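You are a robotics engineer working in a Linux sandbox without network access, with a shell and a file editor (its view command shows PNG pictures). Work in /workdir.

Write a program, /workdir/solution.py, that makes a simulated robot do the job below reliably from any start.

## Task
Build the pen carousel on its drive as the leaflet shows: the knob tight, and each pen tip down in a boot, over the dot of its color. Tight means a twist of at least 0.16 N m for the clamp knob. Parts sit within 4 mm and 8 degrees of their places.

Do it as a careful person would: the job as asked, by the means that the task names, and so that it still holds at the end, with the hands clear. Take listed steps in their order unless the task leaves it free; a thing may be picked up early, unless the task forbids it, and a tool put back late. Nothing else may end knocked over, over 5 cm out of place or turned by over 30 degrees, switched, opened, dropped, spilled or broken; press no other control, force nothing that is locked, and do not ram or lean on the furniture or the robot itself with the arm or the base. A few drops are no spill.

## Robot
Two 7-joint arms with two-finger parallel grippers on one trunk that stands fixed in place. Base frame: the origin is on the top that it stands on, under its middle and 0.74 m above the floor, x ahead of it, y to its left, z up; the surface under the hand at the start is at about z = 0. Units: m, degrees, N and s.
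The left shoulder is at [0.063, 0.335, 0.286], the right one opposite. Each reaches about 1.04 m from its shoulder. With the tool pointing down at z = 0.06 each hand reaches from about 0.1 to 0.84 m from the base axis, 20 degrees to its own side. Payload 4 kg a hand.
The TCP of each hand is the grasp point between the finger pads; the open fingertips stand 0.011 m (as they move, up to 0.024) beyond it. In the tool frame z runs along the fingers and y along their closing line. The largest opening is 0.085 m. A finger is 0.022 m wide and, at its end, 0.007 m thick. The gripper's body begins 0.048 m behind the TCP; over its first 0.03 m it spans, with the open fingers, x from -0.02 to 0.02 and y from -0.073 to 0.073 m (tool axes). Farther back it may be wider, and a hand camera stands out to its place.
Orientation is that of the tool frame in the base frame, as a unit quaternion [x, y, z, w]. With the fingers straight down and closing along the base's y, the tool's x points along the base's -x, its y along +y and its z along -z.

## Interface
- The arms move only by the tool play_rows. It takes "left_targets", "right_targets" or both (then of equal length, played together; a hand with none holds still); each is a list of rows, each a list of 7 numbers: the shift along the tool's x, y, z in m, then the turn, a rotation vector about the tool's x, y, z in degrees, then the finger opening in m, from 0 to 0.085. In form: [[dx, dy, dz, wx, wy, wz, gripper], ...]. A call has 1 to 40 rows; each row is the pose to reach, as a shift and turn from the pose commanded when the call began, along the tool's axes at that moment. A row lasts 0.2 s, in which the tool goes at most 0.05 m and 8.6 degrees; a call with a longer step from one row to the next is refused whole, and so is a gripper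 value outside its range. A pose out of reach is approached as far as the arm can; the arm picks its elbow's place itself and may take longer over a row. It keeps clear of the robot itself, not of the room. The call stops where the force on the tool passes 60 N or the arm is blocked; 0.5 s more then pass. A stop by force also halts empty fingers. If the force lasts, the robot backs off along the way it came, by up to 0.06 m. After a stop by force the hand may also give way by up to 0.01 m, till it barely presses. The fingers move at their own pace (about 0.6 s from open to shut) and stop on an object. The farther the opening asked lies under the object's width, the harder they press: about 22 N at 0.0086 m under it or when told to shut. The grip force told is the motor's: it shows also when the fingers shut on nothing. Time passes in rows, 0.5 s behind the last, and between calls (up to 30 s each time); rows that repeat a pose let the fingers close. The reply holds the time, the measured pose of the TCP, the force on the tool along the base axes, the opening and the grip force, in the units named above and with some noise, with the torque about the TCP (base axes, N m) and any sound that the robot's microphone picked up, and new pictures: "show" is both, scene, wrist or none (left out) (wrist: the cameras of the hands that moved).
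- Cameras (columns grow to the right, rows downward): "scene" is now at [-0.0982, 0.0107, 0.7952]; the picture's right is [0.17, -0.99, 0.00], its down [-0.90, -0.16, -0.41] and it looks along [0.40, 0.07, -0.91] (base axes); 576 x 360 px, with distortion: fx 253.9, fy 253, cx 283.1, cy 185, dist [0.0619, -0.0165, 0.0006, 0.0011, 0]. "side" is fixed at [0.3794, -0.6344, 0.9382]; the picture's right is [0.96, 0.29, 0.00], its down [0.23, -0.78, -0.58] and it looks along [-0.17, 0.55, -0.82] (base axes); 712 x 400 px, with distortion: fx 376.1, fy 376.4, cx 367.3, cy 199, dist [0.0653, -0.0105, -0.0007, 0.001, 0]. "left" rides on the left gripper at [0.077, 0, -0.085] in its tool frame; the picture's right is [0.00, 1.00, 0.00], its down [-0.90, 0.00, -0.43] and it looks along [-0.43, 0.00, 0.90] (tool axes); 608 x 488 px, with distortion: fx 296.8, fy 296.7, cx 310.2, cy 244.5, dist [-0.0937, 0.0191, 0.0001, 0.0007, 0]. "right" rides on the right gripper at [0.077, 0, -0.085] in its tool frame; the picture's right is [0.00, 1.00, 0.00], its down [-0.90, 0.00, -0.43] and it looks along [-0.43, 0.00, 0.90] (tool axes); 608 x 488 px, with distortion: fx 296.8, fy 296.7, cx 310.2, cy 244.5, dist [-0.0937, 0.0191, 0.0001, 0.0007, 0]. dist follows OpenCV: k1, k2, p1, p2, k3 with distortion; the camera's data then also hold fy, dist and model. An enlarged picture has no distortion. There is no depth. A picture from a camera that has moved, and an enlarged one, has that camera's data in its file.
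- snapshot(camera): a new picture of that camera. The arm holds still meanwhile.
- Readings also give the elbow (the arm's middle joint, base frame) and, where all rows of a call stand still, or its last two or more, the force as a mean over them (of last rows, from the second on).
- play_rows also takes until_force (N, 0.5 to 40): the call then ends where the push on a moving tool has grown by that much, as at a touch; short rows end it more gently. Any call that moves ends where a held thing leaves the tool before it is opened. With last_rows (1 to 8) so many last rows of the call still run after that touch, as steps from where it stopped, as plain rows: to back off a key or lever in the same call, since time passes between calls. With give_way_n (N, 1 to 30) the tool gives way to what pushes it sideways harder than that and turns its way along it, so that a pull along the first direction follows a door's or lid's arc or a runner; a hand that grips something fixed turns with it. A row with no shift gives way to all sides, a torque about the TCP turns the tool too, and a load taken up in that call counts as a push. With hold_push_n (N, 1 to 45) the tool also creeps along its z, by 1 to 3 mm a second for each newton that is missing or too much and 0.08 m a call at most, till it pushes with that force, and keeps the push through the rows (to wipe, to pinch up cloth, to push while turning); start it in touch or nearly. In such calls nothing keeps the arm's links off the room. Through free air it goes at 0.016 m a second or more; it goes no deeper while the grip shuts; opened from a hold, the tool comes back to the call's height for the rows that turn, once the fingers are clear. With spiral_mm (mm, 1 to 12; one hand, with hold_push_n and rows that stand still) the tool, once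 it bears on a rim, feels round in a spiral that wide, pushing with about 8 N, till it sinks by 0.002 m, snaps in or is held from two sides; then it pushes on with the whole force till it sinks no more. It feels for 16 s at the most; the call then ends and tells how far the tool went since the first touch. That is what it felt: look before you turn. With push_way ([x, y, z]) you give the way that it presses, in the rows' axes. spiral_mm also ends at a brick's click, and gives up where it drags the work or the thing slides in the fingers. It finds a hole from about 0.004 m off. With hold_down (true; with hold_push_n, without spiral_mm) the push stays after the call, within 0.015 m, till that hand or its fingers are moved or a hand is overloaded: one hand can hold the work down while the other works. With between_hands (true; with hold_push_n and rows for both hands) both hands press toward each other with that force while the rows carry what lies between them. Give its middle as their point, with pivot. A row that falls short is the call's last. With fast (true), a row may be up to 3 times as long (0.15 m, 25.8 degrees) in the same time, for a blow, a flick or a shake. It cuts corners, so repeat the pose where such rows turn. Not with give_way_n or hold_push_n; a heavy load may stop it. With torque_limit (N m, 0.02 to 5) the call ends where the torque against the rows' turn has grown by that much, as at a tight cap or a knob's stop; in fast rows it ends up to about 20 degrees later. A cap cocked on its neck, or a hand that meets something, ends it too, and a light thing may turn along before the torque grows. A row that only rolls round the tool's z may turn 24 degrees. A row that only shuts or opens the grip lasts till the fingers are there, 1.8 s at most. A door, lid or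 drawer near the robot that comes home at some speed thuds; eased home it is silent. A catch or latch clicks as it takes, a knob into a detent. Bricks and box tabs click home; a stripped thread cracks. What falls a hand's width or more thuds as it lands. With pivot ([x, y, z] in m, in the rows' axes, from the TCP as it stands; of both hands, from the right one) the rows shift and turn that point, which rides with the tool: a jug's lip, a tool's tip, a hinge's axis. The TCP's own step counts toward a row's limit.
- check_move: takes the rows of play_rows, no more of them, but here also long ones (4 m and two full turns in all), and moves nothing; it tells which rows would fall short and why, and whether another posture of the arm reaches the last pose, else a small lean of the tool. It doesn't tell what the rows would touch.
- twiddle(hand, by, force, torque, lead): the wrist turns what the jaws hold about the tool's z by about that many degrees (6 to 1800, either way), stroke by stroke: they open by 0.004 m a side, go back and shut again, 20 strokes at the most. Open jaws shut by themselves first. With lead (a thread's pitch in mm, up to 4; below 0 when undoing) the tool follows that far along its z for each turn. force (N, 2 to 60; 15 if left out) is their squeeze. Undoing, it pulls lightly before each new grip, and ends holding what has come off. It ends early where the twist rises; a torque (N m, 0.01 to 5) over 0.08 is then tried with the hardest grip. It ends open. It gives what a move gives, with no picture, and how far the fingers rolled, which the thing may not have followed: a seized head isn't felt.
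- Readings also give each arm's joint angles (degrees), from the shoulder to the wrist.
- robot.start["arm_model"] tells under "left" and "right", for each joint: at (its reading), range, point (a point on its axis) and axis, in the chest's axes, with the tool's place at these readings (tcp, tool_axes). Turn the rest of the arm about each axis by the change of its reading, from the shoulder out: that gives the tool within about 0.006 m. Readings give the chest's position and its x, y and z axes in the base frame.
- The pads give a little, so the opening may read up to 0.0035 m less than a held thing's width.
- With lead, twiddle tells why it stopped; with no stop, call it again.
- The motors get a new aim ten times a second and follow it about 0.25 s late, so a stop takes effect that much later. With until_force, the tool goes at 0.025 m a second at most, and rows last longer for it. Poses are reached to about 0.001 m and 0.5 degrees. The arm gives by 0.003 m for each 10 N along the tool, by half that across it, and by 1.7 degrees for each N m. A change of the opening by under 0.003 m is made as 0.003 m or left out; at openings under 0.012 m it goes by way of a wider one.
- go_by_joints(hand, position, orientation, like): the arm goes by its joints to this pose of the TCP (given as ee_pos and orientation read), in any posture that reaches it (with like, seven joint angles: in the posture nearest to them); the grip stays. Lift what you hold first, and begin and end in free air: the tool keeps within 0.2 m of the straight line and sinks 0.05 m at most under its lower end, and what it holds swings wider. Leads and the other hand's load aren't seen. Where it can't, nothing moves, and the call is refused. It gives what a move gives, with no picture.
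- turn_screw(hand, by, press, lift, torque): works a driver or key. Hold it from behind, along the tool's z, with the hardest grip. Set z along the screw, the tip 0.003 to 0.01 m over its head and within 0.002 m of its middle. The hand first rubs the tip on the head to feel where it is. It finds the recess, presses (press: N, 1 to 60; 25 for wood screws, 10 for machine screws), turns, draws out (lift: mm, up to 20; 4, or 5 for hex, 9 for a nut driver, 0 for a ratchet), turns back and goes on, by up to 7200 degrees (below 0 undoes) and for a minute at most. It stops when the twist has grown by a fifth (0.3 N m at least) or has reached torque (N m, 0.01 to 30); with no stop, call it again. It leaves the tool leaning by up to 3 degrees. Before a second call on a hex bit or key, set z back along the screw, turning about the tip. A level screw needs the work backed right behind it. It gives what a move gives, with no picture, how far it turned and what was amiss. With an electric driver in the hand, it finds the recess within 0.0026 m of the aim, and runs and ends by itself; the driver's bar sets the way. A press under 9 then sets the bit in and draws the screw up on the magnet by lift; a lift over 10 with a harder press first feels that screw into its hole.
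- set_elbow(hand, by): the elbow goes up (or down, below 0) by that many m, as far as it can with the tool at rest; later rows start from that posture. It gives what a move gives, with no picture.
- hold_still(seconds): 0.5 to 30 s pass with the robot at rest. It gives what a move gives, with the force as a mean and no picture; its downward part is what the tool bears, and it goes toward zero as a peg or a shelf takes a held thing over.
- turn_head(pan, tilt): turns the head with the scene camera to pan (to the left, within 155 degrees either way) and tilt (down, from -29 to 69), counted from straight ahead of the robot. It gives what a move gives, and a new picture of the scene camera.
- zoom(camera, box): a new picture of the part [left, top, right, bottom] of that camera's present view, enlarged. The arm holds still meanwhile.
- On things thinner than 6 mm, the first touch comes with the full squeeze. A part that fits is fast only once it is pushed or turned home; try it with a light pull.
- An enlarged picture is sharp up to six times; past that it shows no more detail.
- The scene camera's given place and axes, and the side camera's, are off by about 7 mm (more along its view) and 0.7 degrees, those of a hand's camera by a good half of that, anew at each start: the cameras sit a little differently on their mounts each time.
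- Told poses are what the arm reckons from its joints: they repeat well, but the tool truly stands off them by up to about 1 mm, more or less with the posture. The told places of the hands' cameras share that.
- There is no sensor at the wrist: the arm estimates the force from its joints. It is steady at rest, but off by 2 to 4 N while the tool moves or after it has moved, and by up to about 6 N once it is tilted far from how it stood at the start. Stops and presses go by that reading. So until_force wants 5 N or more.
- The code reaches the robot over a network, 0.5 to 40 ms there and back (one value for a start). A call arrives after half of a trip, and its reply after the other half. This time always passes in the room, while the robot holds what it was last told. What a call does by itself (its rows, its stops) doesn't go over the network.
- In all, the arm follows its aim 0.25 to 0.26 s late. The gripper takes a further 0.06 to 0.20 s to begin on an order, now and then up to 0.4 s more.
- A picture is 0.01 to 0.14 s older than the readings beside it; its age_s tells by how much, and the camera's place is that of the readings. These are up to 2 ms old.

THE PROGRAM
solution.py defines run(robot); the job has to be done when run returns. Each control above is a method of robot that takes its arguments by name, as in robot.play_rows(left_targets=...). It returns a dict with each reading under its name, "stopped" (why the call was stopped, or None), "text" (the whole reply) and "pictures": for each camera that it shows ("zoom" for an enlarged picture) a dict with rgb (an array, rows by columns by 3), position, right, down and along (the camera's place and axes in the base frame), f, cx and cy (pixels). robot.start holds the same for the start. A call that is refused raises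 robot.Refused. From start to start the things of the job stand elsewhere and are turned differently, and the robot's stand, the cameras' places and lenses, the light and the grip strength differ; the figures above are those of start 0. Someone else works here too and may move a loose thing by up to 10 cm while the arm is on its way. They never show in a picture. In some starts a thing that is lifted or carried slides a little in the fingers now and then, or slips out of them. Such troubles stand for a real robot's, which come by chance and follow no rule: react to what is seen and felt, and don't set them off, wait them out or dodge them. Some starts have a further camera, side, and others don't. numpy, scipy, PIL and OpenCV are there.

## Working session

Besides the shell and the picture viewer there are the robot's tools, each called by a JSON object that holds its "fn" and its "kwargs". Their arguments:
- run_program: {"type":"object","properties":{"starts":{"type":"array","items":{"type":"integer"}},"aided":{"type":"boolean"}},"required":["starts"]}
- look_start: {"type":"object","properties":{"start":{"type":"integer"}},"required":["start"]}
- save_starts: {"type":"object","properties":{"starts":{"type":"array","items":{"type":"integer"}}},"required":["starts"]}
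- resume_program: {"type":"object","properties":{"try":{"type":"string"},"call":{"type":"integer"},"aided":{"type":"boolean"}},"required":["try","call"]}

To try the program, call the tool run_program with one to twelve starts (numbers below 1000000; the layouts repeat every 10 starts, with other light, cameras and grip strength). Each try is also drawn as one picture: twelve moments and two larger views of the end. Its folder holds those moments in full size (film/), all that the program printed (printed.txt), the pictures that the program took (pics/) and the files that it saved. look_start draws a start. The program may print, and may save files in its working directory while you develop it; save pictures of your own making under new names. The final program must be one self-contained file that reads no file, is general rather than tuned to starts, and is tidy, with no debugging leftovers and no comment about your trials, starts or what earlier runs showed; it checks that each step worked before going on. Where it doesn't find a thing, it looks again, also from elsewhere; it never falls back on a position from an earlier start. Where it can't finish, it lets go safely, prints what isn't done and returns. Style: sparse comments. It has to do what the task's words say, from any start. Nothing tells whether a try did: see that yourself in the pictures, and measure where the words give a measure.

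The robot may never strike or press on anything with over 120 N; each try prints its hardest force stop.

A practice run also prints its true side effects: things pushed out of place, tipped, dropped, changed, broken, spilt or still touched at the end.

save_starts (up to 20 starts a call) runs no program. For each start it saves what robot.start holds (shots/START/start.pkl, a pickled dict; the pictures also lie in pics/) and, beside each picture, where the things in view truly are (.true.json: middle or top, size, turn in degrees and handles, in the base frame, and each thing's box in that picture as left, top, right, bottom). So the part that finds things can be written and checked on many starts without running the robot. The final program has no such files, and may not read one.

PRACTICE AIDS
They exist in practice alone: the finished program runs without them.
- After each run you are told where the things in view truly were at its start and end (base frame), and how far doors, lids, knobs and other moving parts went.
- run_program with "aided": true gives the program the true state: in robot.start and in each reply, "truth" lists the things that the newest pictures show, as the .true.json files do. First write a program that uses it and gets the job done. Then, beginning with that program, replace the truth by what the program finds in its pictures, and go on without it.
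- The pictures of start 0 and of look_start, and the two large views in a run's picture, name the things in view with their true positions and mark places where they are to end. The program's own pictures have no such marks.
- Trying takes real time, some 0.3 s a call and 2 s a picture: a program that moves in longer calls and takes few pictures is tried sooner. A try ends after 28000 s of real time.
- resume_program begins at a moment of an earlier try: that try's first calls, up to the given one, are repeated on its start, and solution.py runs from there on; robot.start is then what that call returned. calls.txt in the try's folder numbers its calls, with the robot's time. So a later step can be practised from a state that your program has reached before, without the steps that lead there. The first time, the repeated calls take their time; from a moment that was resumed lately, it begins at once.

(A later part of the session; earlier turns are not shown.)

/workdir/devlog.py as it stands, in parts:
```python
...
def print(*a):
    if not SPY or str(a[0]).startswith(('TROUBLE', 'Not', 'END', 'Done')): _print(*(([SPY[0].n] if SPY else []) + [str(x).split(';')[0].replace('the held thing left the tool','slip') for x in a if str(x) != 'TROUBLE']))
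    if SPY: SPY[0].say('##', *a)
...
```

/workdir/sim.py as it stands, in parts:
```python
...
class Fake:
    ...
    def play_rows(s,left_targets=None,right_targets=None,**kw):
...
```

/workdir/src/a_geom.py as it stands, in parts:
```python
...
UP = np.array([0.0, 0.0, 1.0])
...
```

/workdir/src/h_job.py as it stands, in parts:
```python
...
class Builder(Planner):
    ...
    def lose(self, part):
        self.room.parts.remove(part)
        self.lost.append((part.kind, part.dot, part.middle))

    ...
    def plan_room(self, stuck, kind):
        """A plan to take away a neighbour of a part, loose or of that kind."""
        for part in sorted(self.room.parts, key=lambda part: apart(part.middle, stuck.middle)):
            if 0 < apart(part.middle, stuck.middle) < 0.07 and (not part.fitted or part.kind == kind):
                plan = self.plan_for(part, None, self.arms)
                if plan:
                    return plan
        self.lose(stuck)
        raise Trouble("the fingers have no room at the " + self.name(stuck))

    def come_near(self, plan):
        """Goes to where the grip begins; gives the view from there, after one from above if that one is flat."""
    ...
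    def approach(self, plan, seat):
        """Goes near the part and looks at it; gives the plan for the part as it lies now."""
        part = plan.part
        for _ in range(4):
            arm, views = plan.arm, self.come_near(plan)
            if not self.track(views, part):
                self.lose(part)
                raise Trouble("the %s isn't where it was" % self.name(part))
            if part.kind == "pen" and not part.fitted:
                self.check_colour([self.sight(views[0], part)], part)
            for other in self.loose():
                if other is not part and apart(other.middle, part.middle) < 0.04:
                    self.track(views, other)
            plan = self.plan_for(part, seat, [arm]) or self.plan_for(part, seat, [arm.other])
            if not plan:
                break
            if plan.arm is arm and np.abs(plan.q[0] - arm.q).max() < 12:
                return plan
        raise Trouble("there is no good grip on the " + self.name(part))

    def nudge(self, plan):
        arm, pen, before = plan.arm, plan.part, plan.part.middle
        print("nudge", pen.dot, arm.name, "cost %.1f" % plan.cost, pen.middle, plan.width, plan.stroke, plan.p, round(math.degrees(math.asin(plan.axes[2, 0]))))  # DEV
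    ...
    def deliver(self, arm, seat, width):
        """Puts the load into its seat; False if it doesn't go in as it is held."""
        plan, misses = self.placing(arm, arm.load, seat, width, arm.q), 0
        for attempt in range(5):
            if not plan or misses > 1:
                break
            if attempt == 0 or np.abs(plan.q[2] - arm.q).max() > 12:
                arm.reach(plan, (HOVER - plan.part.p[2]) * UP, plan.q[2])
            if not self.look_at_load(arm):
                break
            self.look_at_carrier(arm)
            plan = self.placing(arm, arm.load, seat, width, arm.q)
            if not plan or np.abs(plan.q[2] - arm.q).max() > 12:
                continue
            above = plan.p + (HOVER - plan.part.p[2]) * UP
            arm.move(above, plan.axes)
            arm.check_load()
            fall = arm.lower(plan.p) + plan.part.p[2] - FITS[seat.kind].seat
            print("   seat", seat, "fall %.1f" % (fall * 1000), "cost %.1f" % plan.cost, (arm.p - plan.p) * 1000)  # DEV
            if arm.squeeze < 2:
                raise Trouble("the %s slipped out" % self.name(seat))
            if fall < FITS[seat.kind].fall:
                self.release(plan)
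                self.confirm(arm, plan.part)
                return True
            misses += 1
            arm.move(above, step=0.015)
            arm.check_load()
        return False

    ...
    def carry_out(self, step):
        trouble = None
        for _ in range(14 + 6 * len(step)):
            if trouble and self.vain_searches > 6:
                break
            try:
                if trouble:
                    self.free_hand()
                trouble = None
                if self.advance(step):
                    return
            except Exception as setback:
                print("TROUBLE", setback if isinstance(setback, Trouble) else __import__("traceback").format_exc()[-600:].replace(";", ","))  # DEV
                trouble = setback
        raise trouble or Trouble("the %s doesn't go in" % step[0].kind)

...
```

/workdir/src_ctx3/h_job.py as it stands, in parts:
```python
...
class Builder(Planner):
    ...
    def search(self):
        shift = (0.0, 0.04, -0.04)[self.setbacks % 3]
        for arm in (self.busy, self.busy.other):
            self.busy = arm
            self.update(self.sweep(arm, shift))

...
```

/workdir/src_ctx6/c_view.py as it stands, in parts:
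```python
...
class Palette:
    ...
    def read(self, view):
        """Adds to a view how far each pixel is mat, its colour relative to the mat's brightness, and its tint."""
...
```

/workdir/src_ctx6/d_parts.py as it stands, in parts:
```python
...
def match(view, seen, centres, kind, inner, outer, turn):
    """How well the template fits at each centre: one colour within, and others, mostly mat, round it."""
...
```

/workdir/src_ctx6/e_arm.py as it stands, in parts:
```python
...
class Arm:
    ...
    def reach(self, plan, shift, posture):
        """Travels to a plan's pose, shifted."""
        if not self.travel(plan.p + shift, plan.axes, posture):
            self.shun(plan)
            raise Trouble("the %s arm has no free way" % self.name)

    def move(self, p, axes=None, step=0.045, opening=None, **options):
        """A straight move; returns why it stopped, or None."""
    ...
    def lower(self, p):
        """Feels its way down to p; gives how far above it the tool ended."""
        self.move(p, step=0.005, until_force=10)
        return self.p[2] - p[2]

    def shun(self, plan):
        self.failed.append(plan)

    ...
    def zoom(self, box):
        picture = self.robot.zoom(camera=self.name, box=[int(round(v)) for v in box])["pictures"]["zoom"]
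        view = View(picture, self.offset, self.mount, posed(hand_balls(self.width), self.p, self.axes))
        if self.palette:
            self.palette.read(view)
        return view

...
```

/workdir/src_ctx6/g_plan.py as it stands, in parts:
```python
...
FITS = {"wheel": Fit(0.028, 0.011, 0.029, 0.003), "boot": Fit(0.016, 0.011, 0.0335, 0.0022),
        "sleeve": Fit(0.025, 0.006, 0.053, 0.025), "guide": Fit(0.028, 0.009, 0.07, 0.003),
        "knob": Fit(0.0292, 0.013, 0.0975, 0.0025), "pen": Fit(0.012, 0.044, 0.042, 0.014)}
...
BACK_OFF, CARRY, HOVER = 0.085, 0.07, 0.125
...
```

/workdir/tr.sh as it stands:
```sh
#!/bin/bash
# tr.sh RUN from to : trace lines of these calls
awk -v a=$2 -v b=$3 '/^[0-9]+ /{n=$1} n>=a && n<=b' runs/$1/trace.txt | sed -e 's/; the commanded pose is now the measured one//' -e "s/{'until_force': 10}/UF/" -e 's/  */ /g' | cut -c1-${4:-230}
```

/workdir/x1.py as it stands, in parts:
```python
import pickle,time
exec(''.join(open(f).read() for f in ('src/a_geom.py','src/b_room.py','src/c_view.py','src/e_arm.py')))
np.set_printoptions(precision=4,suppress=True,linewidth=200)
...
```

View /workdir/v/a.png

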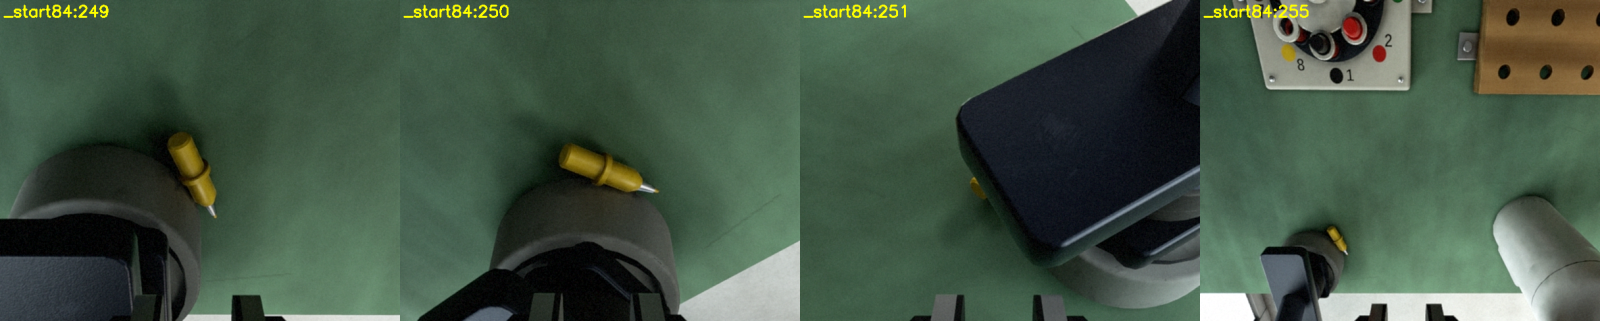

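```bash
cd /workdir; cat > s1.py <<'E'
import glob,re,numpy as np
tot=0;hi=[]
for f in sorted(glob.glob('runs/01[5-9]*/trace.txt')+glob.glob('runs/02*/trace.txt')+glob.glob('runs/03*/trace.txt')):
    L=open(f).read().split('\n'); kind=None; t0=None; zmax=0
    for i,l in enumerate(L):
        if l.startswith('## take'): kind=l.split()[2]; t0=None; tot+=1; zmax=0
        m=re.match(r'(\d+) (\w+) (\w) (\d+)\+[\d.]+ \[([^\]]+)\].* w ([\d.]+) ([\d.]+)',l)
        if m:
            p=np.array(m[5].split(),float)
            if t0 is None and float(m[7])>5: t0=int(m[4])
            if t0 and float(m[7])>5 and p[2]>zmax: zmax=p[2]
            if 'held thing left' in l:
                loc=next((x for x in L[i:] if x.startswith('## ') and 'locate '+kind in x and float(x.split('support')[1].split()[0])>.55),None)
                q=np.array(re.search(r'\[([^\]]+)\]',loc)[1].split(),float) if loc else np.zeros(3)
                print(f[5:16],m[1],m[2],kind,'t',int(m[4])-(t0 or 0),p.round(2),'->',q.round(2),'d %.2f'%np.hypot(*(p-q)[:2]))
        if l.startswith('##    confirm'): hi.append(zmax)
print(tot,'takes; max carry height pcts',np.percentile(hi,[10,50,60,70,80,90]).round(2))
E
python s1.py
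```

```text
015_start50 94 go_b boot t 4 [0.32 0.18 0.13] -> [0.33 0.28 0.01] d 0.10
015_start50 126 play boot t 237 [ 0.39 -0.11  0.05] -> [0.29 0.11 0.01] d 0.24
015_start50 244 go_b boot t 5 [0.36 0.25 0.14] -> [0.33 0.3  0.01] d 0.06
015_start50 270 play boot t 2 [0.45 0.27 0.09] -> [0.45 0.27 0.01] d 0.00
015_start50 320 play boot t 2 [0.45 0.33 0.1 ] -> [0.41 0.32 0.01] d 0.04
015_start50 365 play boot t 1 [0.45 0.21 0.09] -> [0.45 0.21 0.01] d 0.00
015_start50 381 play boot t 632 [0.45 0.21 0.05] -> [0.45 0.21 0.01] d 0.00
015_start50 433 play boot t 716 [0.3  0.07 0.07] -> [0.32 0.07 0.05] d 0.02
015_start50 457 play boot t 1 [0.32 0.07 0.14] -> [0.32 0.07 0.05] d 0.00
015_start50 543 play boot t 1 [0.31 0.06 0.14] -> [0.31 0.07 0.04] d 0.00
015_start50 586 play boot t 1 [0.32 0.07 0.12] -> [0.31 0.07 0.04] d 0.01
015_start52 45 play wheel t 1 [0.42 0.1  0.1 ] -> [0.41 0.1  0.01] d 0.00
015_start52 90 play boot t 0 [0.32 0.22 0.04] -> [ 0.23 -0.08  0.05] d 0.31
015_start52 112 play boot t 210 [0.21 0.11 0.04] -> [ 0.23 -0.08  0.05] d 0.18
015_start52 571 play pen t 1 [ 0.42 -0.24  0.08] -> [ 0.42 -0.27  0.01] d 0.02
015_start52 606 play pen t 2 [ 0.38 -0.15  0.09] -> [ 0.39 -0.14  0.01] d 0.01
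015_start55 163 play boot t 0 [ 0.52 -0.04  0.07] -> [0. 0. 0.] d 0.52
015_start58 60 play boot t 0 [0.29 0.3  0.07] -> [0.29 0.3  0.01] d 0.01
015_start58 74 play boot t 0 [0.29 0.3  0.04] -> [0.29 0.3  0.01] d 0.01
015_start58 82 play boot t 1 [0.29 0.29 0.08] -> [0.29 0.3  0.01] d 0.01
015_start58 130 play boot t 1 [0.55 0.16 0.07] -> [0.55 0.16 0.01] d 0.00
015_start58 171 play boot t 316 [ 0.35 -0.04  0.07] -> [0.46 0.09 0.01] d 0.16
015_start58 213 play boot t 0 [0.09 0.13 0.04] -> [0.4  0.05 0.01] d 0.31
015_start58 220 play boot t 408 [ 0.18 -0.05  0.04] -> [0.4  0.05 0.01] d 0.23
015_start58 227 play boot t 0 [ 0.18 -0.05  0.04] -> [0.4  0.05 0.01] d 0.23
015_start58 267 play boot t 1 [0.4  0.05 0.08] -> [0.4  0.05 0.01] d 0.00
015_start58 282 play boot t 1 [0.39 0.05 0.07] -> [0.39 0.05 0.01] d 0.00
015_start58 298 play boot t 1 [0.39 0.05 0.08] -> [0.39 0.05 0.01] d 0.00
015_start58 313 play boot t 1 [0.39 0.05 0.07] -> [0.39 0.05 0.01] d 0.00
015_start58 335 play boot t 0 [0.39 0.05 0.04] -> [0.39 0.05 0.01] d 0.00
015_start58 343 play boot t 1 [0.39 0.05 0.08] -> [0.39 0.05 0.01] d 0.00
015_start58 358 play boot t 1 [0.39 0.05 0.09] -> [0.39 0.05 0.01] d 0.00
015_start58 374 play boot t 1 [0.39 0.05 0.07] -> [0.39 0.05 0.01] d 0.00
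015_start58 389 play boot t 1 [0.39 0.05 0.08] -> [0.39 0.05 0.01] d 0.00
015_start58 405 play boot t 1 [0.39 0.05 0.07] -> [0.39 0.04 0.01] d 0.00
015_start58 420 play boot t 0 [0.39 0.05 0.08] -> [0.39 0.05 0.01] d 0.00
015_start58 451 play boot t 1 [0.3  0.07 0.08] -> [0.3  0.07 0.01] d 0.00
015_start58 466 play boot t 1 [0.3  0.07 0.08] -> [0.3  0.07 0.01] d 0.00
015_start58 498 play boot t 1 [0.09 0.13 0.08] -> [0.1  0.14 0.01] d 0.02
015_start58 513 play boot t 1 [0.16 0.22 0.08] -> [0.15 0.23 0.01] d 0.01
015_start58 528 play boot t 0 [0.15 0.22 0.04] -> [0.14 0.22 0.01] d 0.02
015_start58 536 play boot t 1 [0.15 0.22 0.08] -> [0.14 0.22 0.01] d 0.02
015_start58 553 play boot t 1 [0.1  0.14 0.07] -> [0.1  0.14 0.01] d 0.00
015_start58 567 play boot t 0 [0.1  0.14 0.03] -> [0. 0. 0.] d 0.17
015_start58 581 play boot t 0 [0.11 0.13 0.03] -> [0. 0. 0.] d 0.17
017_start60 92 play boot t 2 [0.2  0.17 0.11] -> [0.2  0.17 0.01] d 0.00
017_start65 371 play pen t 1 [ 0.21 -0.01  0.07] -> [ 0.19 -0.02  0.01] d 0.03
017_start65 527 play pen t 1 [ 0.24 -0.39  0.07] -> [ 0.18 -0.4   0.01] d 0.05
017_start67 374 play pen t 0 [ 0.19 -0.44  0.03] -> [ 0.07 -0.44  0.01] d 0.12
017_start67 394 go_b pen t 16 [ 0.19 -0.44  0.1 ] -> [ 0.07 -0.44  0.01] d 0.12
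017_start67 629 go_b pen t 6 [ 0.19 -0.09  0.23] -> [ 0.13 -0.09  0.01] d 0.05
017_start68 389 play pen t 1 [ 0.51 -0.27  0.07] -> [ 0.52 -0.28  0.01] d 0.01
017_start68 408 go_b pen t 15 [ 0.51 -0.28  0.1 ] -> [ 0.5  -0.15  0.01] d 0.12
017_start68 537 play pen t 1 [ 0.25 -0.45  0.07] -> [ 0.26 -0.45  0.01] d 0.01
022_start80 344 play pen t 2 [0.45 0.26 0.08] -> [0.46 0.24 0.01] d 0.03
022_start84 141 play boot t 8 [ 0.29 -0.05  0.09] -> [ 0.29 -0.05  0.05] d 0.00
022_start84 216 go_b boot t 25 [ 0.4  -0.25  0.28] -> [ 0.61 -0.5   0.01] d 0.33
022_start84 609 go_b pen t 8 [ 0.35 -0.17  0.29] -> [ 0.04 -0.05  0.01] d 0.33
472 takes; max carry height pcts [0.16 0.19 0.21 0.22 0.28 0.3 ]
```

```bash
cd /workdir; ./tr.sh 022_start86 436 490 170 | grep -v " zoom "; echo; ./tr.sh 022_start87 322 400 150 | grep "^##"
```

```text
436 play r 994+1.0 [ 0.4349 -0.3561 0.111 ] q [ -8 28 2 111 -11 47 -42] F [0.9, 0.1, -0.1] w 0.0208 0.1 (2, [5.5, -0.0, -50.4, 20.0]) 
437 go_b r 998+3.8 [ 0.3901 -0.3296 0.3004] q [ -5 4 -5 103 0 72 0] F [1.7, 1.2, 0.1] w 0.0208 0.1 
438 go_b r 1006+7.6 [ 0.4577 -0.395 0.0977] q [-40 51 -28 86 -2 73 137] F [-0.8, -0.5, -0.1] w 0.0208 0.1 
## track pen [-1.9552 2.2506 -0.0114] 0.73 0.92 
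## colour 4 [0.87 1.11 0.59 1.05 0.19 0.93 0.8 0.83]
440 go_b r 1008+2.4 [ 0.4432 -0.3722 0.1084] q [-38 40 -31 101 5 57 127] F [1.8, 0.3, 0.0] w 0.0208 0.0 
## track pen [-0.4714 -0.7424 0. ] 0.88 0.88 
## colour 4 [1.02 1.25 0.66 1.19 0.04 1.08 0.9 1. ]
442 go_b r 1010+2.2 [ 0.4563 -0.3933 0.0974] q [-40 51 -27 87 -2 72 138] F [-1.8, 0.2, -0.2] w 0.0208 0.0 
## track pen [0.3049 0.5412 0. ] 0.92 0.92 
## colour 4 [0.87 1.12 0.6 1.05 0.18 0.94 0.8 0.84]
444 go_b r 1012+2.3 [ 0.4437 -0.3714 0.1089] q [-38 40 -32 101 6 57 126] F [-0.2, 0.4, -0.7] w 0.0208 0.0 
## track pen [ 0.0864 -0.2637 0. ] 0.88 0.88 
## colour 4 [1.04 1.25 0.64 1.22 0.1 1.1 0.93 1.03]
## TROUBLE there is no good grip on the black pen
446 play r 1014+2.0 [ 0.4435 -0.3719 0.1604] q [-39 35 -34 98 3 65 127] F [0.1, 0.1, -1.0] w 0.0208 0.0 (3, [17.9, 0.6, -48.5, 20.0]) 
447 go_b r 1017+2.2 [ 0.4571 -0.3933 0.0978] q [-40 51 -28 86 -2 73 138] F [-1.6, 0.6, -0.6] w 0.0208 0.1 
## track pen [-0.6969 0.4601 0. ] 0.91 0.91 
## colour 4 [0.87 1.1 0.56 1.04 0.18 0.93 0.8 0.84]
449 go_b r 1019+2.3 [ 0.4429 -0.3715 0.1082] q [-38 40 -32 101 5 57 127] F [-0.6, -0.5, -1.1] w 0.0208 0.0 
## track pen [ 0.6874 -0.5051 0. ] 0.84 0.84 
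## colour 4 [1.05 1.26 0.65 1.2 0.09 1.11 0.92 1.04]
451 go_b r 1021+2.4 [ 0.4562 -0.393 0.0979] q [-40 51 -27 87 -2 72 138] F [-1.6, -0.2, 0.6] w 0.0208 0.1 
## track pen [-0.385 0.5298 0. ] 0.94 0.94 
## colour 4 [0.89 1.13 0.6 1.04 0.16 0.96 0.8 0.85]
453 go_b r 1024+2.4 [ 0.4434 -0.3716 0.1087] q [-38 40 -32 101 5 57 127] F [0.2, 0.7, -1.3] w 0.0208 0.0 
## track pen [ 0.1174 -0.7917 0. ] 0.91 0.91 
## colour 4 [1. 1.25 0.68 1.21 0.05 1.07 0.91 0.99]
## TROUBLE there is no good grip on the black pen
455 play r 1026+1.7 [ 0.4431 -0.3719 0.1606] q [-39 35 -34 98 3 65 127] F [-0.2, 0.1, -1.3] w 0.0208 0.0 (3, [17.6, 0.3, -48.6, 20.0]) 
456 go_b r 1028+2.1 [ 0.4563 -0.3934 0.0976] q [-40 51 -27 86 -2 73 138] F [-0.7, -0.9, 0.7] w 0.0208 0.0 
## track pen [0.2632 0.7077 0. ] 0.89 0.89 
## colour 4 [0.89 1.15 0.64 1.07 0.16 0.97 0.81 0.85]
458 go_b r 1030+2.2 [ 0.4439 -0.3712 0.1084] q [-37 40 -31 101 5 57 127] F [0.9, -1.2, -0.9] w 0.0208 0.2 
## track pen [-0.2458 -0.9346 -0. ] 0.90 0.9 
## colour 4 [1.03 1.27 0.67 1.22 0.07 1.1 0.92 1.02]
460 go_b r 1032+2.2 [ 0.4561 -0.3941 0.0979] q [-40 51 -27 87 -2 73 139] F [-1.3, 0.4, 0.8] w 0.0208 0.0 
## track pen [ 1.0477 -0.1183 0. ] 0.91 0.91 
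## colour 4 [0.88 1.11 0.58 1.03 0.18 0.94 0.79 0.84]
462 go_b r 1034+2.2 [ 0.4449 -0.3726 0.1083] q [-38 40 -32 101 6 57 126] F [0.7, 0.2, -0.5] w 0.0208 0.1 
## track pen [-0.7116 1.089 0. ] 0.89 0.89 
## colour 4 [0.99 1.24 0.66 1.24 0.07 1.06 0.92 0.99]
## TROUBLE there is no good grip on the black pen
464 play r 1036+1.9 [ 0.4449 -0.3724 0.1603] q [-39 35 -34 98 4 65 127] F [-0.1, 0.8, -1.1] w 0.0208 0.1 (3, [17.5, 0.6, -48.6, 20.0]) 
465 go_b r 1038+2.1 [ 0.4559 -0.3927 0.0977] q [-40 51 -28 87 -2 73 138] F [-0.7, 0.4, -0.4] w 0.0208 0.0 
## track pen [-0.096 -0.7698 -0. ] 0.92 0.92 
## colour 4 [0.88 1.11 0.59 1.03 0.18 0.94 0.79 0.84]
467 go_b r 1040+2.3 [ 0.4432 -0.3728 0.1089] q [-38 40 -32 101 6 57 126] F [-0.2, -0.9, -0.9] w 0.0208 0.0 
## track pen [-0.0003 -0.1722 0. ] 0.87 0.87 
## colour 4 [1. 1.22 0.62 1.19 0.07 1.06 0.91 1. ]
469 go_b r 1043+2.2 [ 0.4565 -0.3942 0.0983] q [-40 51 -27 87 -2 73 138] F [-2.0, 0.7, -0.2] w 0.0208 0.1 
## track pen [-0.1201 1.035 0. ] 0.89 0.89 
## colour 4 [0.89 1.13 0.61 1.05 0.16 0.96 0.8 0.85]
471 go_b r 1045+2.1 [ 0.4429 -0.3712 0.1083] q [-38 40 -31 101 5 57 127] F [-0.2, 0.4, -0.5] w 0.0208 0.2 
## track pen [-0.4567 -0.4955 -0. ] 0.85 0.85 
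## colour 4 [1.05 1.26 0.64 1.23 0.11 1.11 0.94 1.05]
## TROUBLE there is no good grip on the black pen
473 play r 1047+1.8 [ 0.4427 -0.3717 0.1607] q [-39 35 -33 98 3 65 127] F [-0.6, 0.4, 0.3] w 0.0208 0.0 (3, [18.2, -0.2, -48.3, 20.0]) 
474 go_b r 1049+2.2 [ 0.4563 -0.3929 0.0977] q [-39 51 -27 86 -2 73 138] F [-0.9, -0.5, 0.3] w 0.0208 0.0 
## track pen [0.1199 0.1526 0. ] 0.93 0.93 
## colour 4 [0.89 1.12 0.58 1.03 0.16 0.95 0.8 0.85]
476 go_b r 1051+2.2 [ 0.4429 -0.3716 0.1081] q [-37 40 -31 101 5 57 127] F [0.9, -1.1, -0.7] w 0.0208 0.1 
## track pen [ 0.3959 -0.4004 0. ] 0.90 0.9 
## colour 4 [1.03 1.25 0.64 1.2 0.07 1.09 0.92 1.02]
478 go_b r 1053+2.2 [ 0.4555 -0.3938 0.0976] q [-40 51 -27 87 -2 72 138] F [-0.7, 0.4, -0.3] w 0.0208 0.0 
## track pen [0.0221 0.3911 0. ] 0.92 0.92 
## colour 4 [0.89 1.12 0.59 1.05 0.16 0.95 0.8 0.85]
480 go_b r 1055+2.1 [ 0.4436 -0.3724 0.1087] q [-38 40 -32 101 5 57 127] F [0.2, 0.0, -0.3] w 0.0208 0.1 
## track pen [ 0.0233 -0.206 0. ] 0.89 0.89 
## colour 4 [1.01 1.24 0.64 1.21 0.08 1.07 0.92 1. ]
## take pen 4 right cost 1.0 [ 0.4179 -0.3282 0.0082] 0.012 0.024 20
482 play r 1057+1.7 [ 0.4285 -0.3467 0.0633] q [-35 43 -31 107 7 48 125] F [-0.5, 0.5, -0.7] w 0.0237 0.0 (2, [11.8, 0.1, 52.1, 24.0]) 
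483 play r 1059+2.1 [ 0.4291 -0.3468 0.0284] q [-34 47 -29 108 9 43 124] F [0.0, -0.3, 0.2] w 0.0237 0.1 (8, [-12.0, 0.0, 32.9, 24.0]) UF 
484 play r 1060+1.1 [ 0.429 -0.3467 0.0283] q [-34 47 -29 108 9 43 124] F [0.1, -0.3, 0.2] w 0.012 20.3 (1, [0.0, 0.0, 0.0, 4.0]) 
485 play r 1062+1.6 [ 0.4288 -0.3474 0.0991] q [-37 39 -33 106 6 53 124] F [0.0, 0.2, -0.7] w 0.012 19.9 (5, [23.9, 0.0, -65.8, 4.0]) 
486 go_b r 1066+4.5 [ 0.3455 -0.165 0.3 ] q [ 24 4 -6 104 0 72 50] F [1.1, 0.0, 0.5] w 0.012 19.9 
487 go_b r 1069+3.1 [ 0.265 -0.1122 0.1842] q [ 63 45 -28 104 42 98 7] F [1.6, -2.0, 3.9] w 0.012 19.9 
## load pen [-0.5499 -1.2809 -0.3038] 0.92 [-0.6171 -2.0888 1.151 ] 0.91
## pen [-1.2915 -1.2584 1.0308] [-0.6679 -2.4802 1.246 ] 0.88
## carrier [-0.5578 -0.8151 0.3634] -0.3 0.71
## lay [0.21 0.06 0.0089] cost 1.9
490 go_b r 1078+8.4 [ 0.346 -0.1649 0.3003] q [-32 17 -78 102 17 75 130] F [0.6, 0.6, -0.2] w 0.012 19.9 

## confirm pen [-0.0944 -0.2329 -0.2504] 0.85
## track pen [ 1.2984 -1.0789 -0. ] 0.97 0.97 
## colour 1 [2.79 0.34 0.63 0.92 1.3 1.19 2.68 4.71]
## take pen 1 left cost 10.2 [ 0.1491 -0.3521 0.0082] 0.0164 0.0234 0
## TROUBLE the fingers met something at the orange pen
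## track pen [0.4585 0.2386 0. ] 0.97 0.97 
## colour 1 [2.8 0.33 0.62 0.91 1.29 1.2 2.67 4.72]
## take pen 1 left cost 12.2 [ 0.1496 -0.3519 0.0082] 0.0164 0.0234 0
## TROUBLE the fingers met something at the orange pen
## track pen [-0.6862 -0.6396 0. ] 0.92 0.92 
## colour 1 [3.04 0.1 0.71 0.67 1.3 1.43 2.4 4.46]
## nudge 1 left cost 9.1 [ 0.1489 -0.3525 0.0082] 0.005 [-0.0038 -0.0071 0. ] [ 0.1576 -0.3362 0.0332] -30
## track pen [ 0.6163 1.4631 -0. ] 0.94 0.94 
## track pen [0.4419 0.764 0. ] 0.93 0.93 
## colour 1 [2.8 0.35 0.63 0.92 1.3 1.2 2.68 4.71]
## take pen 1 left cost 11.5 [ 0.1481 -0.3538 0.0082] 0.012 0.016 0
## lay [0.42 0.09 0.0089] cost 1.9
## track pen [ 2.5839 -2.588 0. ] 0.71 0.85 
## colour 1 [3.05 0.12 0.87 0.68 1.46 1.45 2.44 4.47]
## take pen 1 left cost 1.2 [0.4226 0.0874 0.0082] 0.012 0.024 45
## load pen [ 0.3828 -0.0194 0.2398] 0.87 [ 0.2512 1.595 -0.377 ] 0.88
## pen [0.0015 0.0205 1.4176] [ 0.2336 0.3602 -0.3604] 0.87
## carrier [-0.1831 0.0795 0.0422] -0.5 0.75
## seat Seat(kind='pen', dot=1) fall 2.9 cost 0.2 [ 0.0447 0.3823 -0.0681]
## confirm pen [-0.2261 0.5364 -0.7666] 0.85
## TROUBLE the fingers have no room at the purple pen
## hunt pen 0 [ 0.191 -0.4235 0.01 ] 3
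## locate pen [ 0.1911 -0.4228 0.0098] [ 0.99 -0.03 0.15] support 0.79 colour 0.84 open 0.25
## track pen [ 0.178 0.1858 -0. ] 0.86 0.86 
## colour 0 [0.28 3.05 2.6 3.72 1.01 1.65 3.95 1.93]
## nudge 0 right cost 8.2 [ 0.1913 -0.4226 0.0098] 0.015 [-0.018 0.0005 0. ] [ 0.2221 -0.4357 0.0332] -30
## track pen [-0.5253 0.7073 0. ] 0.88 0.88 
## track pen [0.1886 0.8117 0. ] 0.77 0.77 
## colour 0 [0.31 3.07 2.62 3.73 1.04 1.66 3.94 1.92]
## nudge 0 right cost 8.2 [ 0.1789 -0.4208 0.0098] 0.015 [-0.0179 0.0018 0. ] [ 0.2088 -0.436 0.0332] -30
```

```bash
cd /workdir; grep -n -E "^ *21[3-5]" runs/022_start84/calls.txt | cut -c1-150; cat > solution.py <<'E'
import numpy as np
def show(o): print(np.round(o['right_ee_pos'],4), o['right_ft_force'], o['right_width'], o['stopped'], [ (t['name'] if 'name' in t else t) for t in []])
def boot(o):
    for t in o.get('truth') or []:
        m=t.get('middle')
        if m and 'boot' in str(t.get('name')) and abs(m[0]-.286)<.01 and abs(m[1]+.045)<.01: print('boot',m)
def run(robot):
    show(robot.start)
    o=robot.snapshot(camera='right'); boot(o)
    o=robot.play_rows(right_targets=[[0,0,-0.0024,0,0,0,0.008]]); show(o)
    o=robot.play_rows(right_targets=[[0,0,0,0,0,0,0.021]]); show(o)
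    o=robot.play_rows(right_targets=[[0,0,-0.015*k,0,0,0,0.021] for k in (1,2,3)]); show(o)
    o=robot.snapshot(camera='right'); boot(o)
E
```

```text
213:213 375.0 s play_rows
214:214 379.3 s play_rows
215:215 381.2 s play_rows
```

{"fn": "resume_program", "kwargs": {"try": "022_start84", "call": 214, "aided": true}}

```text
start 84: the program ran to its end; ended at 382 s after 5 calls; force stops 0; side effects: none; picture: runs/023_start84/film.png
truly, at the start (base frame, m): carousel wheel middle [0.352, 0.257, 0.012], turned 7.0 degrees; rubber boot middle [0.402, 0.028, 0.01], turned -6.0 degrees; rubber boot middle [0.142, 0.118, 0.01], turned -35.0 degrees; rubber boot middle [0.408, 0.118, 0.01], turned 2.0 degrees; rubber boot middle [0.183, -0.086, 0.01], turned -161.0 degrees; rubber boot middle [0.374, -0.215, 0.01], turned -140.0 degrees; rubber boot middle [0.338, 0.091, 0.01], turned 144.0 degrees; rubber boot middle [0.265, 0.092, 0.01], turned -130.0 degrees; rubber boot middle [0.339, 0.139, 0.01], turned 11.0 degrees; spacer sleeve middle [0.496, -0.04, 0.009], turned 176.0 degrees; pen guide middle [0.374, -0.329, 0.01], turned 172.0 degrees; black plotter pen middle [0.487, -0.227, 0.008], turned -127.0 degrees; red plotter pen middle [0.209, -0.213, 0.008], turned 120.0 degrees; green plotter pen middle [0.154, -0.302, 0.008], turned 94.0 degrees; blue plotter pen middle [0.133, -0.015, 0.008], turned 148.0 degrees; purple plotter pen middle [0.33, -0.42, 0.008], turned 87.0 degrees
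truly, at the end (base frame, m): carousel wheel middle [0.316, -0.075, 0.041], turned 0.0 degrees; rubber boot middle [0.402, 0.028, 0.01], turned -6.0 degrees; rubber boot middle [0.149, 0.12, 0.01], turned -7.0 degrees; rubber boot middle [0.346, -0.045, 0.043], turned 3.0 degrees; rubber boot middle [0.285, -0.045, 0.044], turned -164.0 degrees; rubber boot middle [0.316, -0.033, 0.043], turned -96.0 degrees; rubber boot middle [0.338, 0.091, 0.01], turned 144.0 degrees; rubber boot middle [0.265, 0.092, 0.01], turned -130.0 degrees; rubber boot middle [0.358, -0.075, 0.043], turned -36.0 degrees; spacer sleeve middle [0.496, -0.04, 0.009], turned 176.0 degrees; pen guide middle [0.374, -0.329, 0.01], turned 172.0 degrees; black plotter pen middle [0.487, -0.227, 0.008], turned -127.0 degrees; red plotter pen middle [0.209, -0.213, 0.008], turned 120.0 degrees; green plotter pen middle [0.154, -0.302, 0.008], turned 94.0 degrees; blue plotter pen middle [0.133, -0.015, 0.008], turned 148.0 degrees; purple plotter pen middle [0.33, -0.42, 0.008], turned 87.0 degrees
[ 0.2863 -0.0455  0.0728] [-0.2, 1.1, 6.7] 0.0119 None []
[ 0.2861 -0.0459  0.0729] [0.4, 2.9, 2.7] 0.0119 None []
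[ 0.287  -0.0459  0.0725] [0.7, 2.0, 2.1] 0.0213 None []
[ 0.2869 -0.0455  0.1176] [1.3, 2.2, -1.2] 0.0213 None []
```

```bash
cd /workdir; cat > solution.py <<'E'
import numpy as np, cv2
from scipy.spatial.transform import Rotation as R
def show(o): print(np.round(o['right_ee_pos'],4), o['right_ft_force'], o['right_width'], o['stopped'])
def run(robot):
    s=robot.start; show(s)
    ax=R.from_quat(s['right_orientation']).as_matrix()
    ims=[]
    def pic(): ims.append(robot.zoom(camera='right',box=[250,270,370,366])['pictures']['zoom']['rgb'])
    pic()
    d=ax.T@np.array([-.0005,.0006,0])
    o=robot.play_rows(right_targets=[[*d,0,0,0,0.008]]); show(o)
    d=ax.T@np.array([-.0005,.0006,0])
    o=robot.play_rows(right_targets=[[*d,0,0,0,0.008]]); show(o)
    pic()
    o=robot.play_rows(right_targets=[[0,0,0,0,0,0,0.021]]); show(o)
    pic()
    o=robot.play_rows(right_targets=[[0,0,-0.015*k,0,0,0,0.021] for k in (1,2)]); show(o)
    ims.append(robot.zoom(camera='right',box=[250,230,370,326])['pictures']['zoom']['rgb'])
    cv2.imwrite('seq.png',np.hstack([cv2.resize(i[...,::-1],(400,320)) for i in ims]))
E
```

```text
(no output)
```

{"fn": "resume_program", "kwargs": {"try": "022_start84", "call": 214, "aided": true}}

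```text
start 84: the program ran to its end; ended at 383 s after 8 calls; force stops 0; side effects: none; picture: runs/024_start84/film.png
truly, at the start (base frame, m): carousel wheel middle [0.352, 0.257, 0.012], turned 7.0 degrees; rubber boot middle [0.402, 0.028, 0.01], turned -6.0 degrees; rubber boot middle [0.142, 0.118, 0.01], turned -35.0 degrees; rubber boot middle [0.408, 0.118, 0.01], turned 2.0 degrees; rubber boot middle [0.183, -0.086, 0.01], turned -161.0 degrees; rubber boot middle [0.374, -0.215, 0.01], turned -140.0 degrees; rubber boot middle [0.338, 0.091, 0.01], turned 144.0 degrees; rubber boot middle [0.265, 0.092, 0.01], turned -130.0 degrees; rubber boot middle [0.339, 0.139, 0.01], turned 11.0 degrees; spacer sleeve middle [0.496, -0.04, 0.009], turned 176.0 degrees; pen guide middle [0.374, -0.329, 0.01], turned 172.0 degrees; black plotter pen middle [0.487, -0.227, 0.008], turned -127.0 degrees; red plotter pen middle [0.209, -0.213, 0.008], turned 120.0 degrees; green plotter pen middle [0.154, -0.302, 0.008], turned 94.0 degrees; blue plotter pen middle [0.133, -0.015, 0.008], turned 148.0 degrees; purple plotter pen middle [0.33, -0.42, 0.008], turned 87.0 degrees
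truly, at the end (base frame, m): carousel wheel middle [0.316, -0.075, 0.041], turned 0.0 degrees; rubber boot middle [0.402, 0.028, 0.01], turned -6.0 degrees; rubber boot middle [0.149, 0.12, 0.01], turned -7.0 degrees; rubber boot middle [0.346, -0.046, 0.043], turned 3.0 degrees; rubber boot middle [0.287, -0.045, 0.043], turned -167.0 degrees; rubber boot middle [0.317, -0.033, 0.043], turned -96.0 degrees; rubber boot middle [0.338, 0.091, 0.01], turned 144.0 degrees; rubber boot middle [0.265, 0.092, 0.01], turned -130.0 degrees; rubber boot middle [0.358, -0.075, 0.043], turned -36.0 degrees; spacer sleeve middle [0.496, -0.04, 0.009], turned 176.0 degrees; pen guide middle [0.374, -0.329, 0.01], turned 172.0 degrees; black plotter pen middle [0.487, -0.227, 0.008], turned -127.0 degrees; red plotter pen middle [0.209, -0.213, 0.008], turned 120.0 degrees; green plotter pen middle [0.154, -0.302, 0.008], turned 94.0 degrees; blue plotter pen middle [0.133, -0.015, 0.008], turned 148.0 degrees; purple plotter pen middle [0.33, -0.42, 0.008], turned 87.0 degrees
[ 0.2863 -0.0455  0.0728] [-0.2, 1.1, 6.7] 0.0119 None
[ 0.286  -0.0451  0.0723] [0.1, 1.0, 5.9] 0.0119 None
[ 0.2859 -0.0448  0.0698] [0.9, 1.6, 2.3] 0.0119 None
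[ 0.2859 -0.0449  0.0697] [1.2, 1.2, 2.3] 0.0213 None
[ 0.2858 -0.0449  0.1004] [0.7, 1.8, -2.4] 0.0213 None
```

View /workdir/runs/024_start84/seq.png

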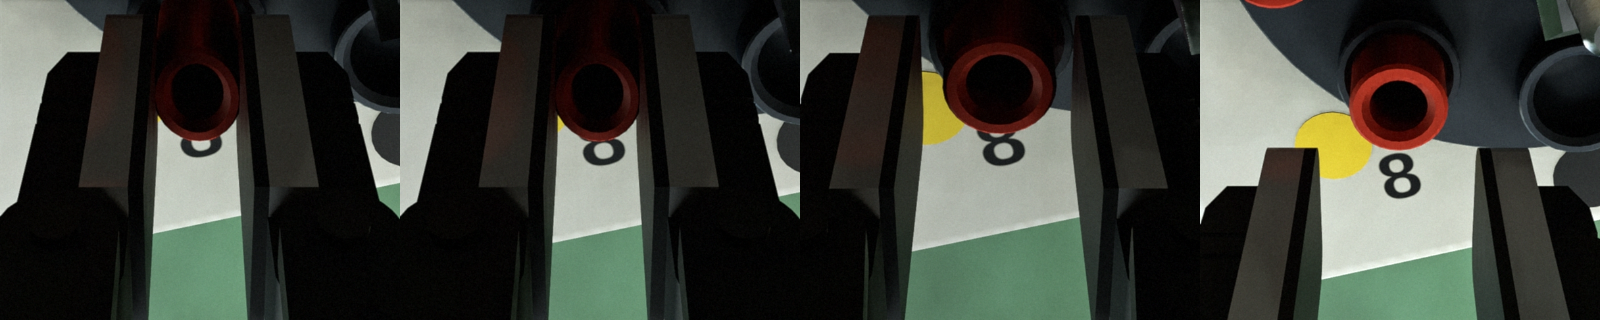

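```bash
cd /workdir; cat > solution.py <<'E'
import numpy as np, cv2
def show(o): print(np.round(o['right_ee_pos'],4), o['right_ft_force'], o['right_width'], o['stopped'], o['clock'], [l for l in o['text'].split('\n') if not l.startswith(('clock','left_','right_','chest','head'))])
def run(robot):
    s=robot.start; show(s)
    o=robot.play_rows(right_targets=[[0,0,-0.002,0,0,0,0.008]]*4, hold_push_n=6, spiral_mm=3); show(o)
    o=robot.play_rows(right_targets=[[0,0,0,0,0,0,0.021]]); show(o)
    o=robot.play_rows(right_targets=[[0,0,-0.015*k,0,0,0,0.021] for k in (1,2)]); show(o)
E
grep -B2 "fall [345]\." runs/017_start68/trace.txt | grep play | cut -c1-150
```

```text
96 play l 194+1.0 [ 0.3162 -0.0332  0.1604] q [ 54  27  -1 100   0  53 -10] F [0.6, 1.6, -1.4] w 0.0115 17.3 (1, [-0.3, -0.3, -0.0, 8.0])  
97 play l 198+4.7 [ 0.3169 -0.0329  0.0741] q [ 54  36  -1 105   1  39 -11] F [0.3, 1.3, 1.1] w 0.0115 17.4 (19, [-0.1, 0.2, 90.9, 8.0]) {'until_force
114 play l 224+1.0 [ 0.3169 -0.0333  0.1606] q [53 28 -2 99  1 53  5] F [0.8, 1.1, -1.6] w 0.0115 17.1 (1, [0.8, -0.7, -0.0, 8.0])  
115 play l 229+4.6 [ 0.3171 -0.0332  0.0731] q [ 53  36  -2 105   1  39   4] F [1.5, 1.6, -0.8] w 0.0115 16.9 (19, [0.0, -0.1, 90.9, 8.0]) {'until_for
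198 play r 353+1.0 [ 0.3436 -0.1091  0.16  ] q [ 78  16  57 130 -40  36  68] F [-0.1, 0.9, -0.7] w 0.0115 16.0 (1, [0.1, -0.2, 0.0, 8.0])  
199 play r 357+4.6 [ 0.3438 -0.1091  0.0724] q [ 60  29  38 136 -74  26 102] F [-0.4, -2.0, 1.6] w 0.0115 15.6 (19, [-23.5, -0.2, 87.9, 8.0]) {'until_
203 play r 360+1.0 [ 0.3423 -0.1078  0.1599] q [ 79  16  58 130 -40  35  68] F [0.4, -1.5, -0.7] w 0.0115 16.0 (1, [-0.1, -0.5, -0.0, 8.0])  
204 play r 365+4.6 [ 0.3429 -0.1084  0.0729] q [ 60  28  37 136 -75  25 102] F [-0.9, -1.6, 3.2] w 0.0115 15.8 (19, [-23.5, -0.2, 87.9, 8.0]) {'until_
248 play l 455+1.0 [ 0.3097 -0.0741  0.155 ] q [ 65  28  -2 102  21  46  98] F [0.7, 0.0, -2.8] w 0.0248 39.9 (1, [0.2, 0.9, -0.1, 17.0])  
249 play l 459+3.3 [ 0.3095 -0.0745  0.0858] q [ 67  35   0 106  25  35  93] F [1.1, 2.2, -1.2] w 0.0248 40.1 (14, [18.0, 0.0, 66.6, 17.0]) {'until_fo
311 play r 748+1.2 [ 0.3625 -0.0925  0.1854] q [  4  26   1 120 -54  60 -40] F [-0.1, -0.6, -0.6] w 0.012 28.9 (2, [0.8, 5.7, 0.9, 4.0])  
312 play r 752+3.9 [ 0.3629 -0.0921  0.1053] q [  3  38  -2 123 -62  51 -26] F [0.2, -0.1, 0.0] w 0.012 29.6 (17, [56.5, -0.9, 56.7, 4.0]) {'until_for
431 play r 975+1.1 [ 0.3551 -0.1196  0.1873] q [ -2  32  -2 113 -45  71 -29] F [-0.1, -0.3, 0.9] w 0.012 36.8 (1, [4.5, 0.8, -1.3, 4.0])  
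432 play r 979+3.8 [ 0.355  -0.119   0.1071] q [ -2  42  -3 115 -49  61 -20] F [-0.4, -0.2, 1.8] w 0.012 36.2 (16, [61.4, 3.9, 51.1, 4.0]) {'until_for
457 play l 1026+1.0 [ 0.2939 -0.0314  0.1828] q [  2  32 -38 114 -33  40 109] F [0.3, 4.4, 1.7] w 0.012 29.5 (1, [-2.8, -0.2, 3.0, 4.0])  
458 play l 1030+3.8 [ 0.2943 -0.0318  0.1051] q [  2  44 -39 118 -33  27 116] F [0.7, 2.1, 8.5] w 0.012 28.7 (16, [-51.4, -0.2, 61.3, 4.0]) {'until_fo
```

{"fn": "resume_program", "kwargs": {"try": "022_start84", "call": 214, "aided": true}}

```text
start 84: the program ran to its end; ended at 385 s after 3 calls; force stops 0; side effects: none; picture: runs/025_start84/film.png
truly, at the start (base frame, m): carousel wheel middle [0.352, 0.257, 0.012], turned 7.0 degrees; rubber boot middle [0.402, 0.028, 0.01], turned -6.0 degrees; rubber boot middle [0.142, 0.118, 0.01], turned -35.0 degrees; rubber boot middle [0.408, 0.118, 0.01], turned 2.0 degrees; rubber boot middle [0.183, -0.086, 0.01], turned -161.0 degrees; rubber boot middle [0.374, -0.215, 0.01], turned -140.0 degrees; rubber boot middle [0.338, 0.091, 0.01], turned 144.0 degrees; rubber boot middle [0.265, 0.092, 0.01], turned -130.0 degrees; rubber boot middle [0.339, 0.139, 0.01], turned 11.0 degrees; spacer sleeve middle [0.496, -0.04, 0.009], turned 176.0 degrees; pen guide middle [0.374, -0.329, 0.01], turned 172.0 degrees; black plotter pen middle [0.487, -0.227, 0.008], turned -127.0 degrees; red plotter pen middle [0.209, -0.213, 0.008], turned 120.0 degrees; green plotter pen middle [0.154, -0.302, 0.008], turned 94.0 degrees; blue plotter pen middle [0.133, -0.015, 0.008], turned 148.0 degrees; purple plotter pen middle [0.33, -0.42, 0.008], turned 87.0 degrees
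truly, at the end (base frame, m): carousel wheel middle [0.316, -0.075, 0.041], turned 0.0 degrees; rubber boot middle [0.402, 0.028, 0.01], turned -6.0 degrees; rubber boot middle [0.149, 0.12, 0.01], turned -7.0 degrees; rubber boot middle [0.346, -0.046, 0.043], turned 3.0 degrees; rubber boot middle [0.286, -0.046, 0.043], turned -167.0 degrees; rubber boot middle [0.316, -0.033, 0.043], turned -96.0 degrees; rubber boot middle [0.338, 0.091, 0.01], turned 144.0 degrees; rubber boot middle [0.265, 0.092, 0.01], turned -130.0 degrees; rubber boot middle [0.358, -0.075, 0.043], turned -36.0 degrees; spacer sleeve middle [0.496, -0.04, 0.009], turned 176.0 degrees; pen guide middle [0.374, -0.329, 0.01], turned 172.0 degrees; black plotter pen middle [0.487, -0.227, 0.008], turned -127.0 degrees; red plotter pen middle [0.209, -0.213, 0.008], turned 120.0 degrees; green plotter pen middle [0.154, -0.302, 0.008], turned 94.0 degrees; blue plotter pen middle [0.133, -0.015, 0.008], turned 148.0 degrees; purple plotter pen middle [0.33, -0.42, 0.008], turned 87.0 degrees
[ 0.2863 -0.0455  0.0728] [-0.2, 1.1, 6.7] 0.0119 None 379.3 ["right joints allow a turn about the tool's z of: [180.0, -310.0]"]
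[ 0.2851 -0.0466  0.0675] [0.3, 2.3, 2.4] 0.0119 stopped in row 4 (right hand): it sank and bears again, or is held from two sides; the commanded pose is now the measured one 383.3 ["right joints allow a turn about the tool's z of: [180.0, -310.0]", 'the right tool went since the first touch: [-0.0012, -0.0013, -0.0051]', 'stopped in row 4 (right hand): it sank and bears again, or is held from two sides; the commanded pose is now the measured one']
[ 0.2851 -0.0467  0.0674] [1.0, 1.8, 1.0] 0.0213 None 384.2 ["right joints allow a turn about the tool's z of: [180.0, -310.0]"]
[ 0.2848 -0.046   0.0977] [0.2, 0.3, 0.0] 0.0213 None 385.2 ["right joints allow a turn about the tool's z of: [180.0, -310.0]"]
```

```bash
cd /workdir; python - <<'E'
def sub(f,a,b):
    s=open(f).read(); assert s.count(a)==1,(f,a,s.count(a)); open(f,'w').write(s.replace(a,b))
sub('src/e_arm.py','''    def shun(self, plan):''','''    def feel_in(self, p):
        """From a touch on a hole's rim, feels its way in; gives how far above p the tool ended."""
        self.move(self.p)
        self.move(self.aim[0], hold_push_n=6, spiral_mm=3, push_way=(self.axes.T @ -UP).tolist())
        return self.p[2] - p[2]

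    def shun(self, plan):''')
sub('src/h_job.py','''            fall = arm.lower(plan.p) + plan.part.p[2] - FITS[seat.kind].seat
''','''            rise = plan.part.p[2] - FITS[seat.kind].seat
            fall = rise + arm.lower(plan.p)
            if seat.kind == "boot" and FITS["boot"].fall <= fall < 0.01 and arm.squeeze > 2:
                print("   feel", "%.1f" % (fall * 1000), (arm.p - plan.p) * 1000)  # DEV
                fall = rise + arm.feel_in(plan.p)
''')
sub('src/h_job.py','''        for _ in range(4):
            arm, views = plan.arm, self.come_near(plan)''','''        for attempt in range(5):
            arm, views = plan.arm, self.come_near(plan)''')
sub('src/h_job.py','''            if plan.arm is arm and np.abs(plan.q[0] - arm.q).max() < 12:
                return plan
''','''            if plan.arm is arm and np.abs(plan.q[0] - arm.q).max() < 12:
                return plan
            if plan.arm is arm and attempt > 1:
                arm.reach(plan, -BACK_OFF * plan.axes[:, 2], plan.q[0])
                return plan
''')
sub('src/h_job.py','''        self.lose(stuck)
        raise''','''        self.lose(stuck)
        self.dead_ends += 1
        raise''')
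sub('src/h_job.py','self.vain_searches > 6','self.dead_ends > 7')
s=open('src/f_survey.py').read().replace('vain_searches','dead_ends'); open('src/f_survey.py','w').write(s)
E
cat > solution.py <<'E'
import numpy as np, cv2
def show(o): print(np.round(o['right_ee_pos'],4), o['right_ft_force'], o['right_width'], o['stopped'], o['clock'])
def run(robot):
    s=robot.start; show(s)
    o=robot.play_rows(right_targets=[[0,0,-0.0024,0,0,0,0.008]]); show(o)
    o=robot.play_rows(right_targets=[[0,0,0,0,0,0,0.008]], hold_push_n=6, spiral_mm=3, push_way=[0.01,0,1]); show(o)
    o=robot.play_rows(right_targets=[[0,0,0,0,0,0,0.021]]); show(o)
E
```

```text
(no output)
```

{"fn": "resume_program", "kwargs": {"try": "022_start84", "call": 214, "aided": true}}

```text
start 84: the program ran to its end; ended at 385 s after 3 calls; force stops 0; side effects: none; picture: runs/026_start84/film.png
truly, at the start (base frame, m): carousel wheel middle [0.352, 0.257, 0.012], turned 7.0 degrees; rubber boot middle [0.402, 0.028, 0.01], turned -6.0 degrees; rubber boot middle [0.142, 0.118, 0.01], turned -35.0 degrees; rubber boot middle [0.408, 0.118, 0.01], turned 2.0 degrees; rubber boot middle [0.183, -0.086, 0.01], turned -161.0 degrees; rubber boot middle [0.374, -0.215, 0.01], turned -140.0 degrees; rubber boot middle [0.338, 0.091, 0.01], turned 144.0 degrees; rubber boot middle [0.265, 0.092, 0.01], turned -130.0 degrees; rubber boot middle [0.339, 0.139, 0.01], turned 11.0 degrees; spacer sleeve middle [0.496, -0.04, 0.009], turned 176.0 degrees; pen guide middle [0.374, -0.329, 0.01], turned 172.0 degrees; black plotter pen middle [0.487, -0.227, 0.008], turned -127.0 degrees; red plotter pen middle [0.209, -0.213, 0.008], turned 120.0 degrees; green plotter pen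 middle [0.154, -0.302, 0.008], turned 94.0 degrees; blue plotter pen middle [0.133, -0.015, 0.008], turned 148.0 degrees; purple plotter pen middle [0.33, -0.42, 0.008], turned 87.0 degrees
truly, at the end (base frame, m): carousel wheel middle [0.316, -0.075, 0.041], turned 0.0 degrees; rubber boot middle [0.402, 0.028, 0.01], turned -6.0 degrees; rubber boot middle [0.149, 0.12, 0.01], turned -7.0 degrees; rubber boot middle [0.346, -0.045, 0.043], turned 3.0 degrees; rubber boot middle [0.287, -0.046, 0.043], turned -167.0 degrees; rubber boot middle [0.316, -0.033, 0.043], turned -96.0 degrees; rubber boot middle [0.338, 0.091, 0.01], turned 144.0 degrees; rubber boot middle [0.265, 0.092, 0.01], turned -130.0 degrees; rubber boot middle [0.358, -0.075, 0.043], turned -36.0 degrees; spacer sleeve middle [0.496, -0.04, 0.009], turned 176.0 degrees; pen guide middle [0.374, -0.329, 0.01], turned 172.0 degrees; black plotter pen middle [0.487, -0.227, 0.008], turned -127.0 degrees; red plotter pen middle [0.209, -0.213, 0.008], turned 120.0 degrees; green plotter pen middle [0.154, -0.302, 0.008], turned 94.0 degrees; blue plotter pen middle [0.133, -0.015, 0.008], turned 148.0 degrees; purple plotter pen middle [0.33, -0.42, 0.008], turned 87.0 degrees
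[ 0.2863 -0.0455  0.0728] [-0.2, 1.1, 6.7] 0.0119 None 379.3
[ 0.2861 -0.0458  0.0729] [0.6, 2.8, 2.6] 0.0119 None 380.0
[ 0.2856 -0.045   0.0676] [0.7, 1.5, 1.3] 0.0119 stopped in row 1 (right hand): it sank and bears again, or is held from two sides; the commanded pose is now the measured one 384.1
[ 0.2856 -0.045   0.0675] [1.3, 1.4, 0.3] 0.0213 None 385.0
```

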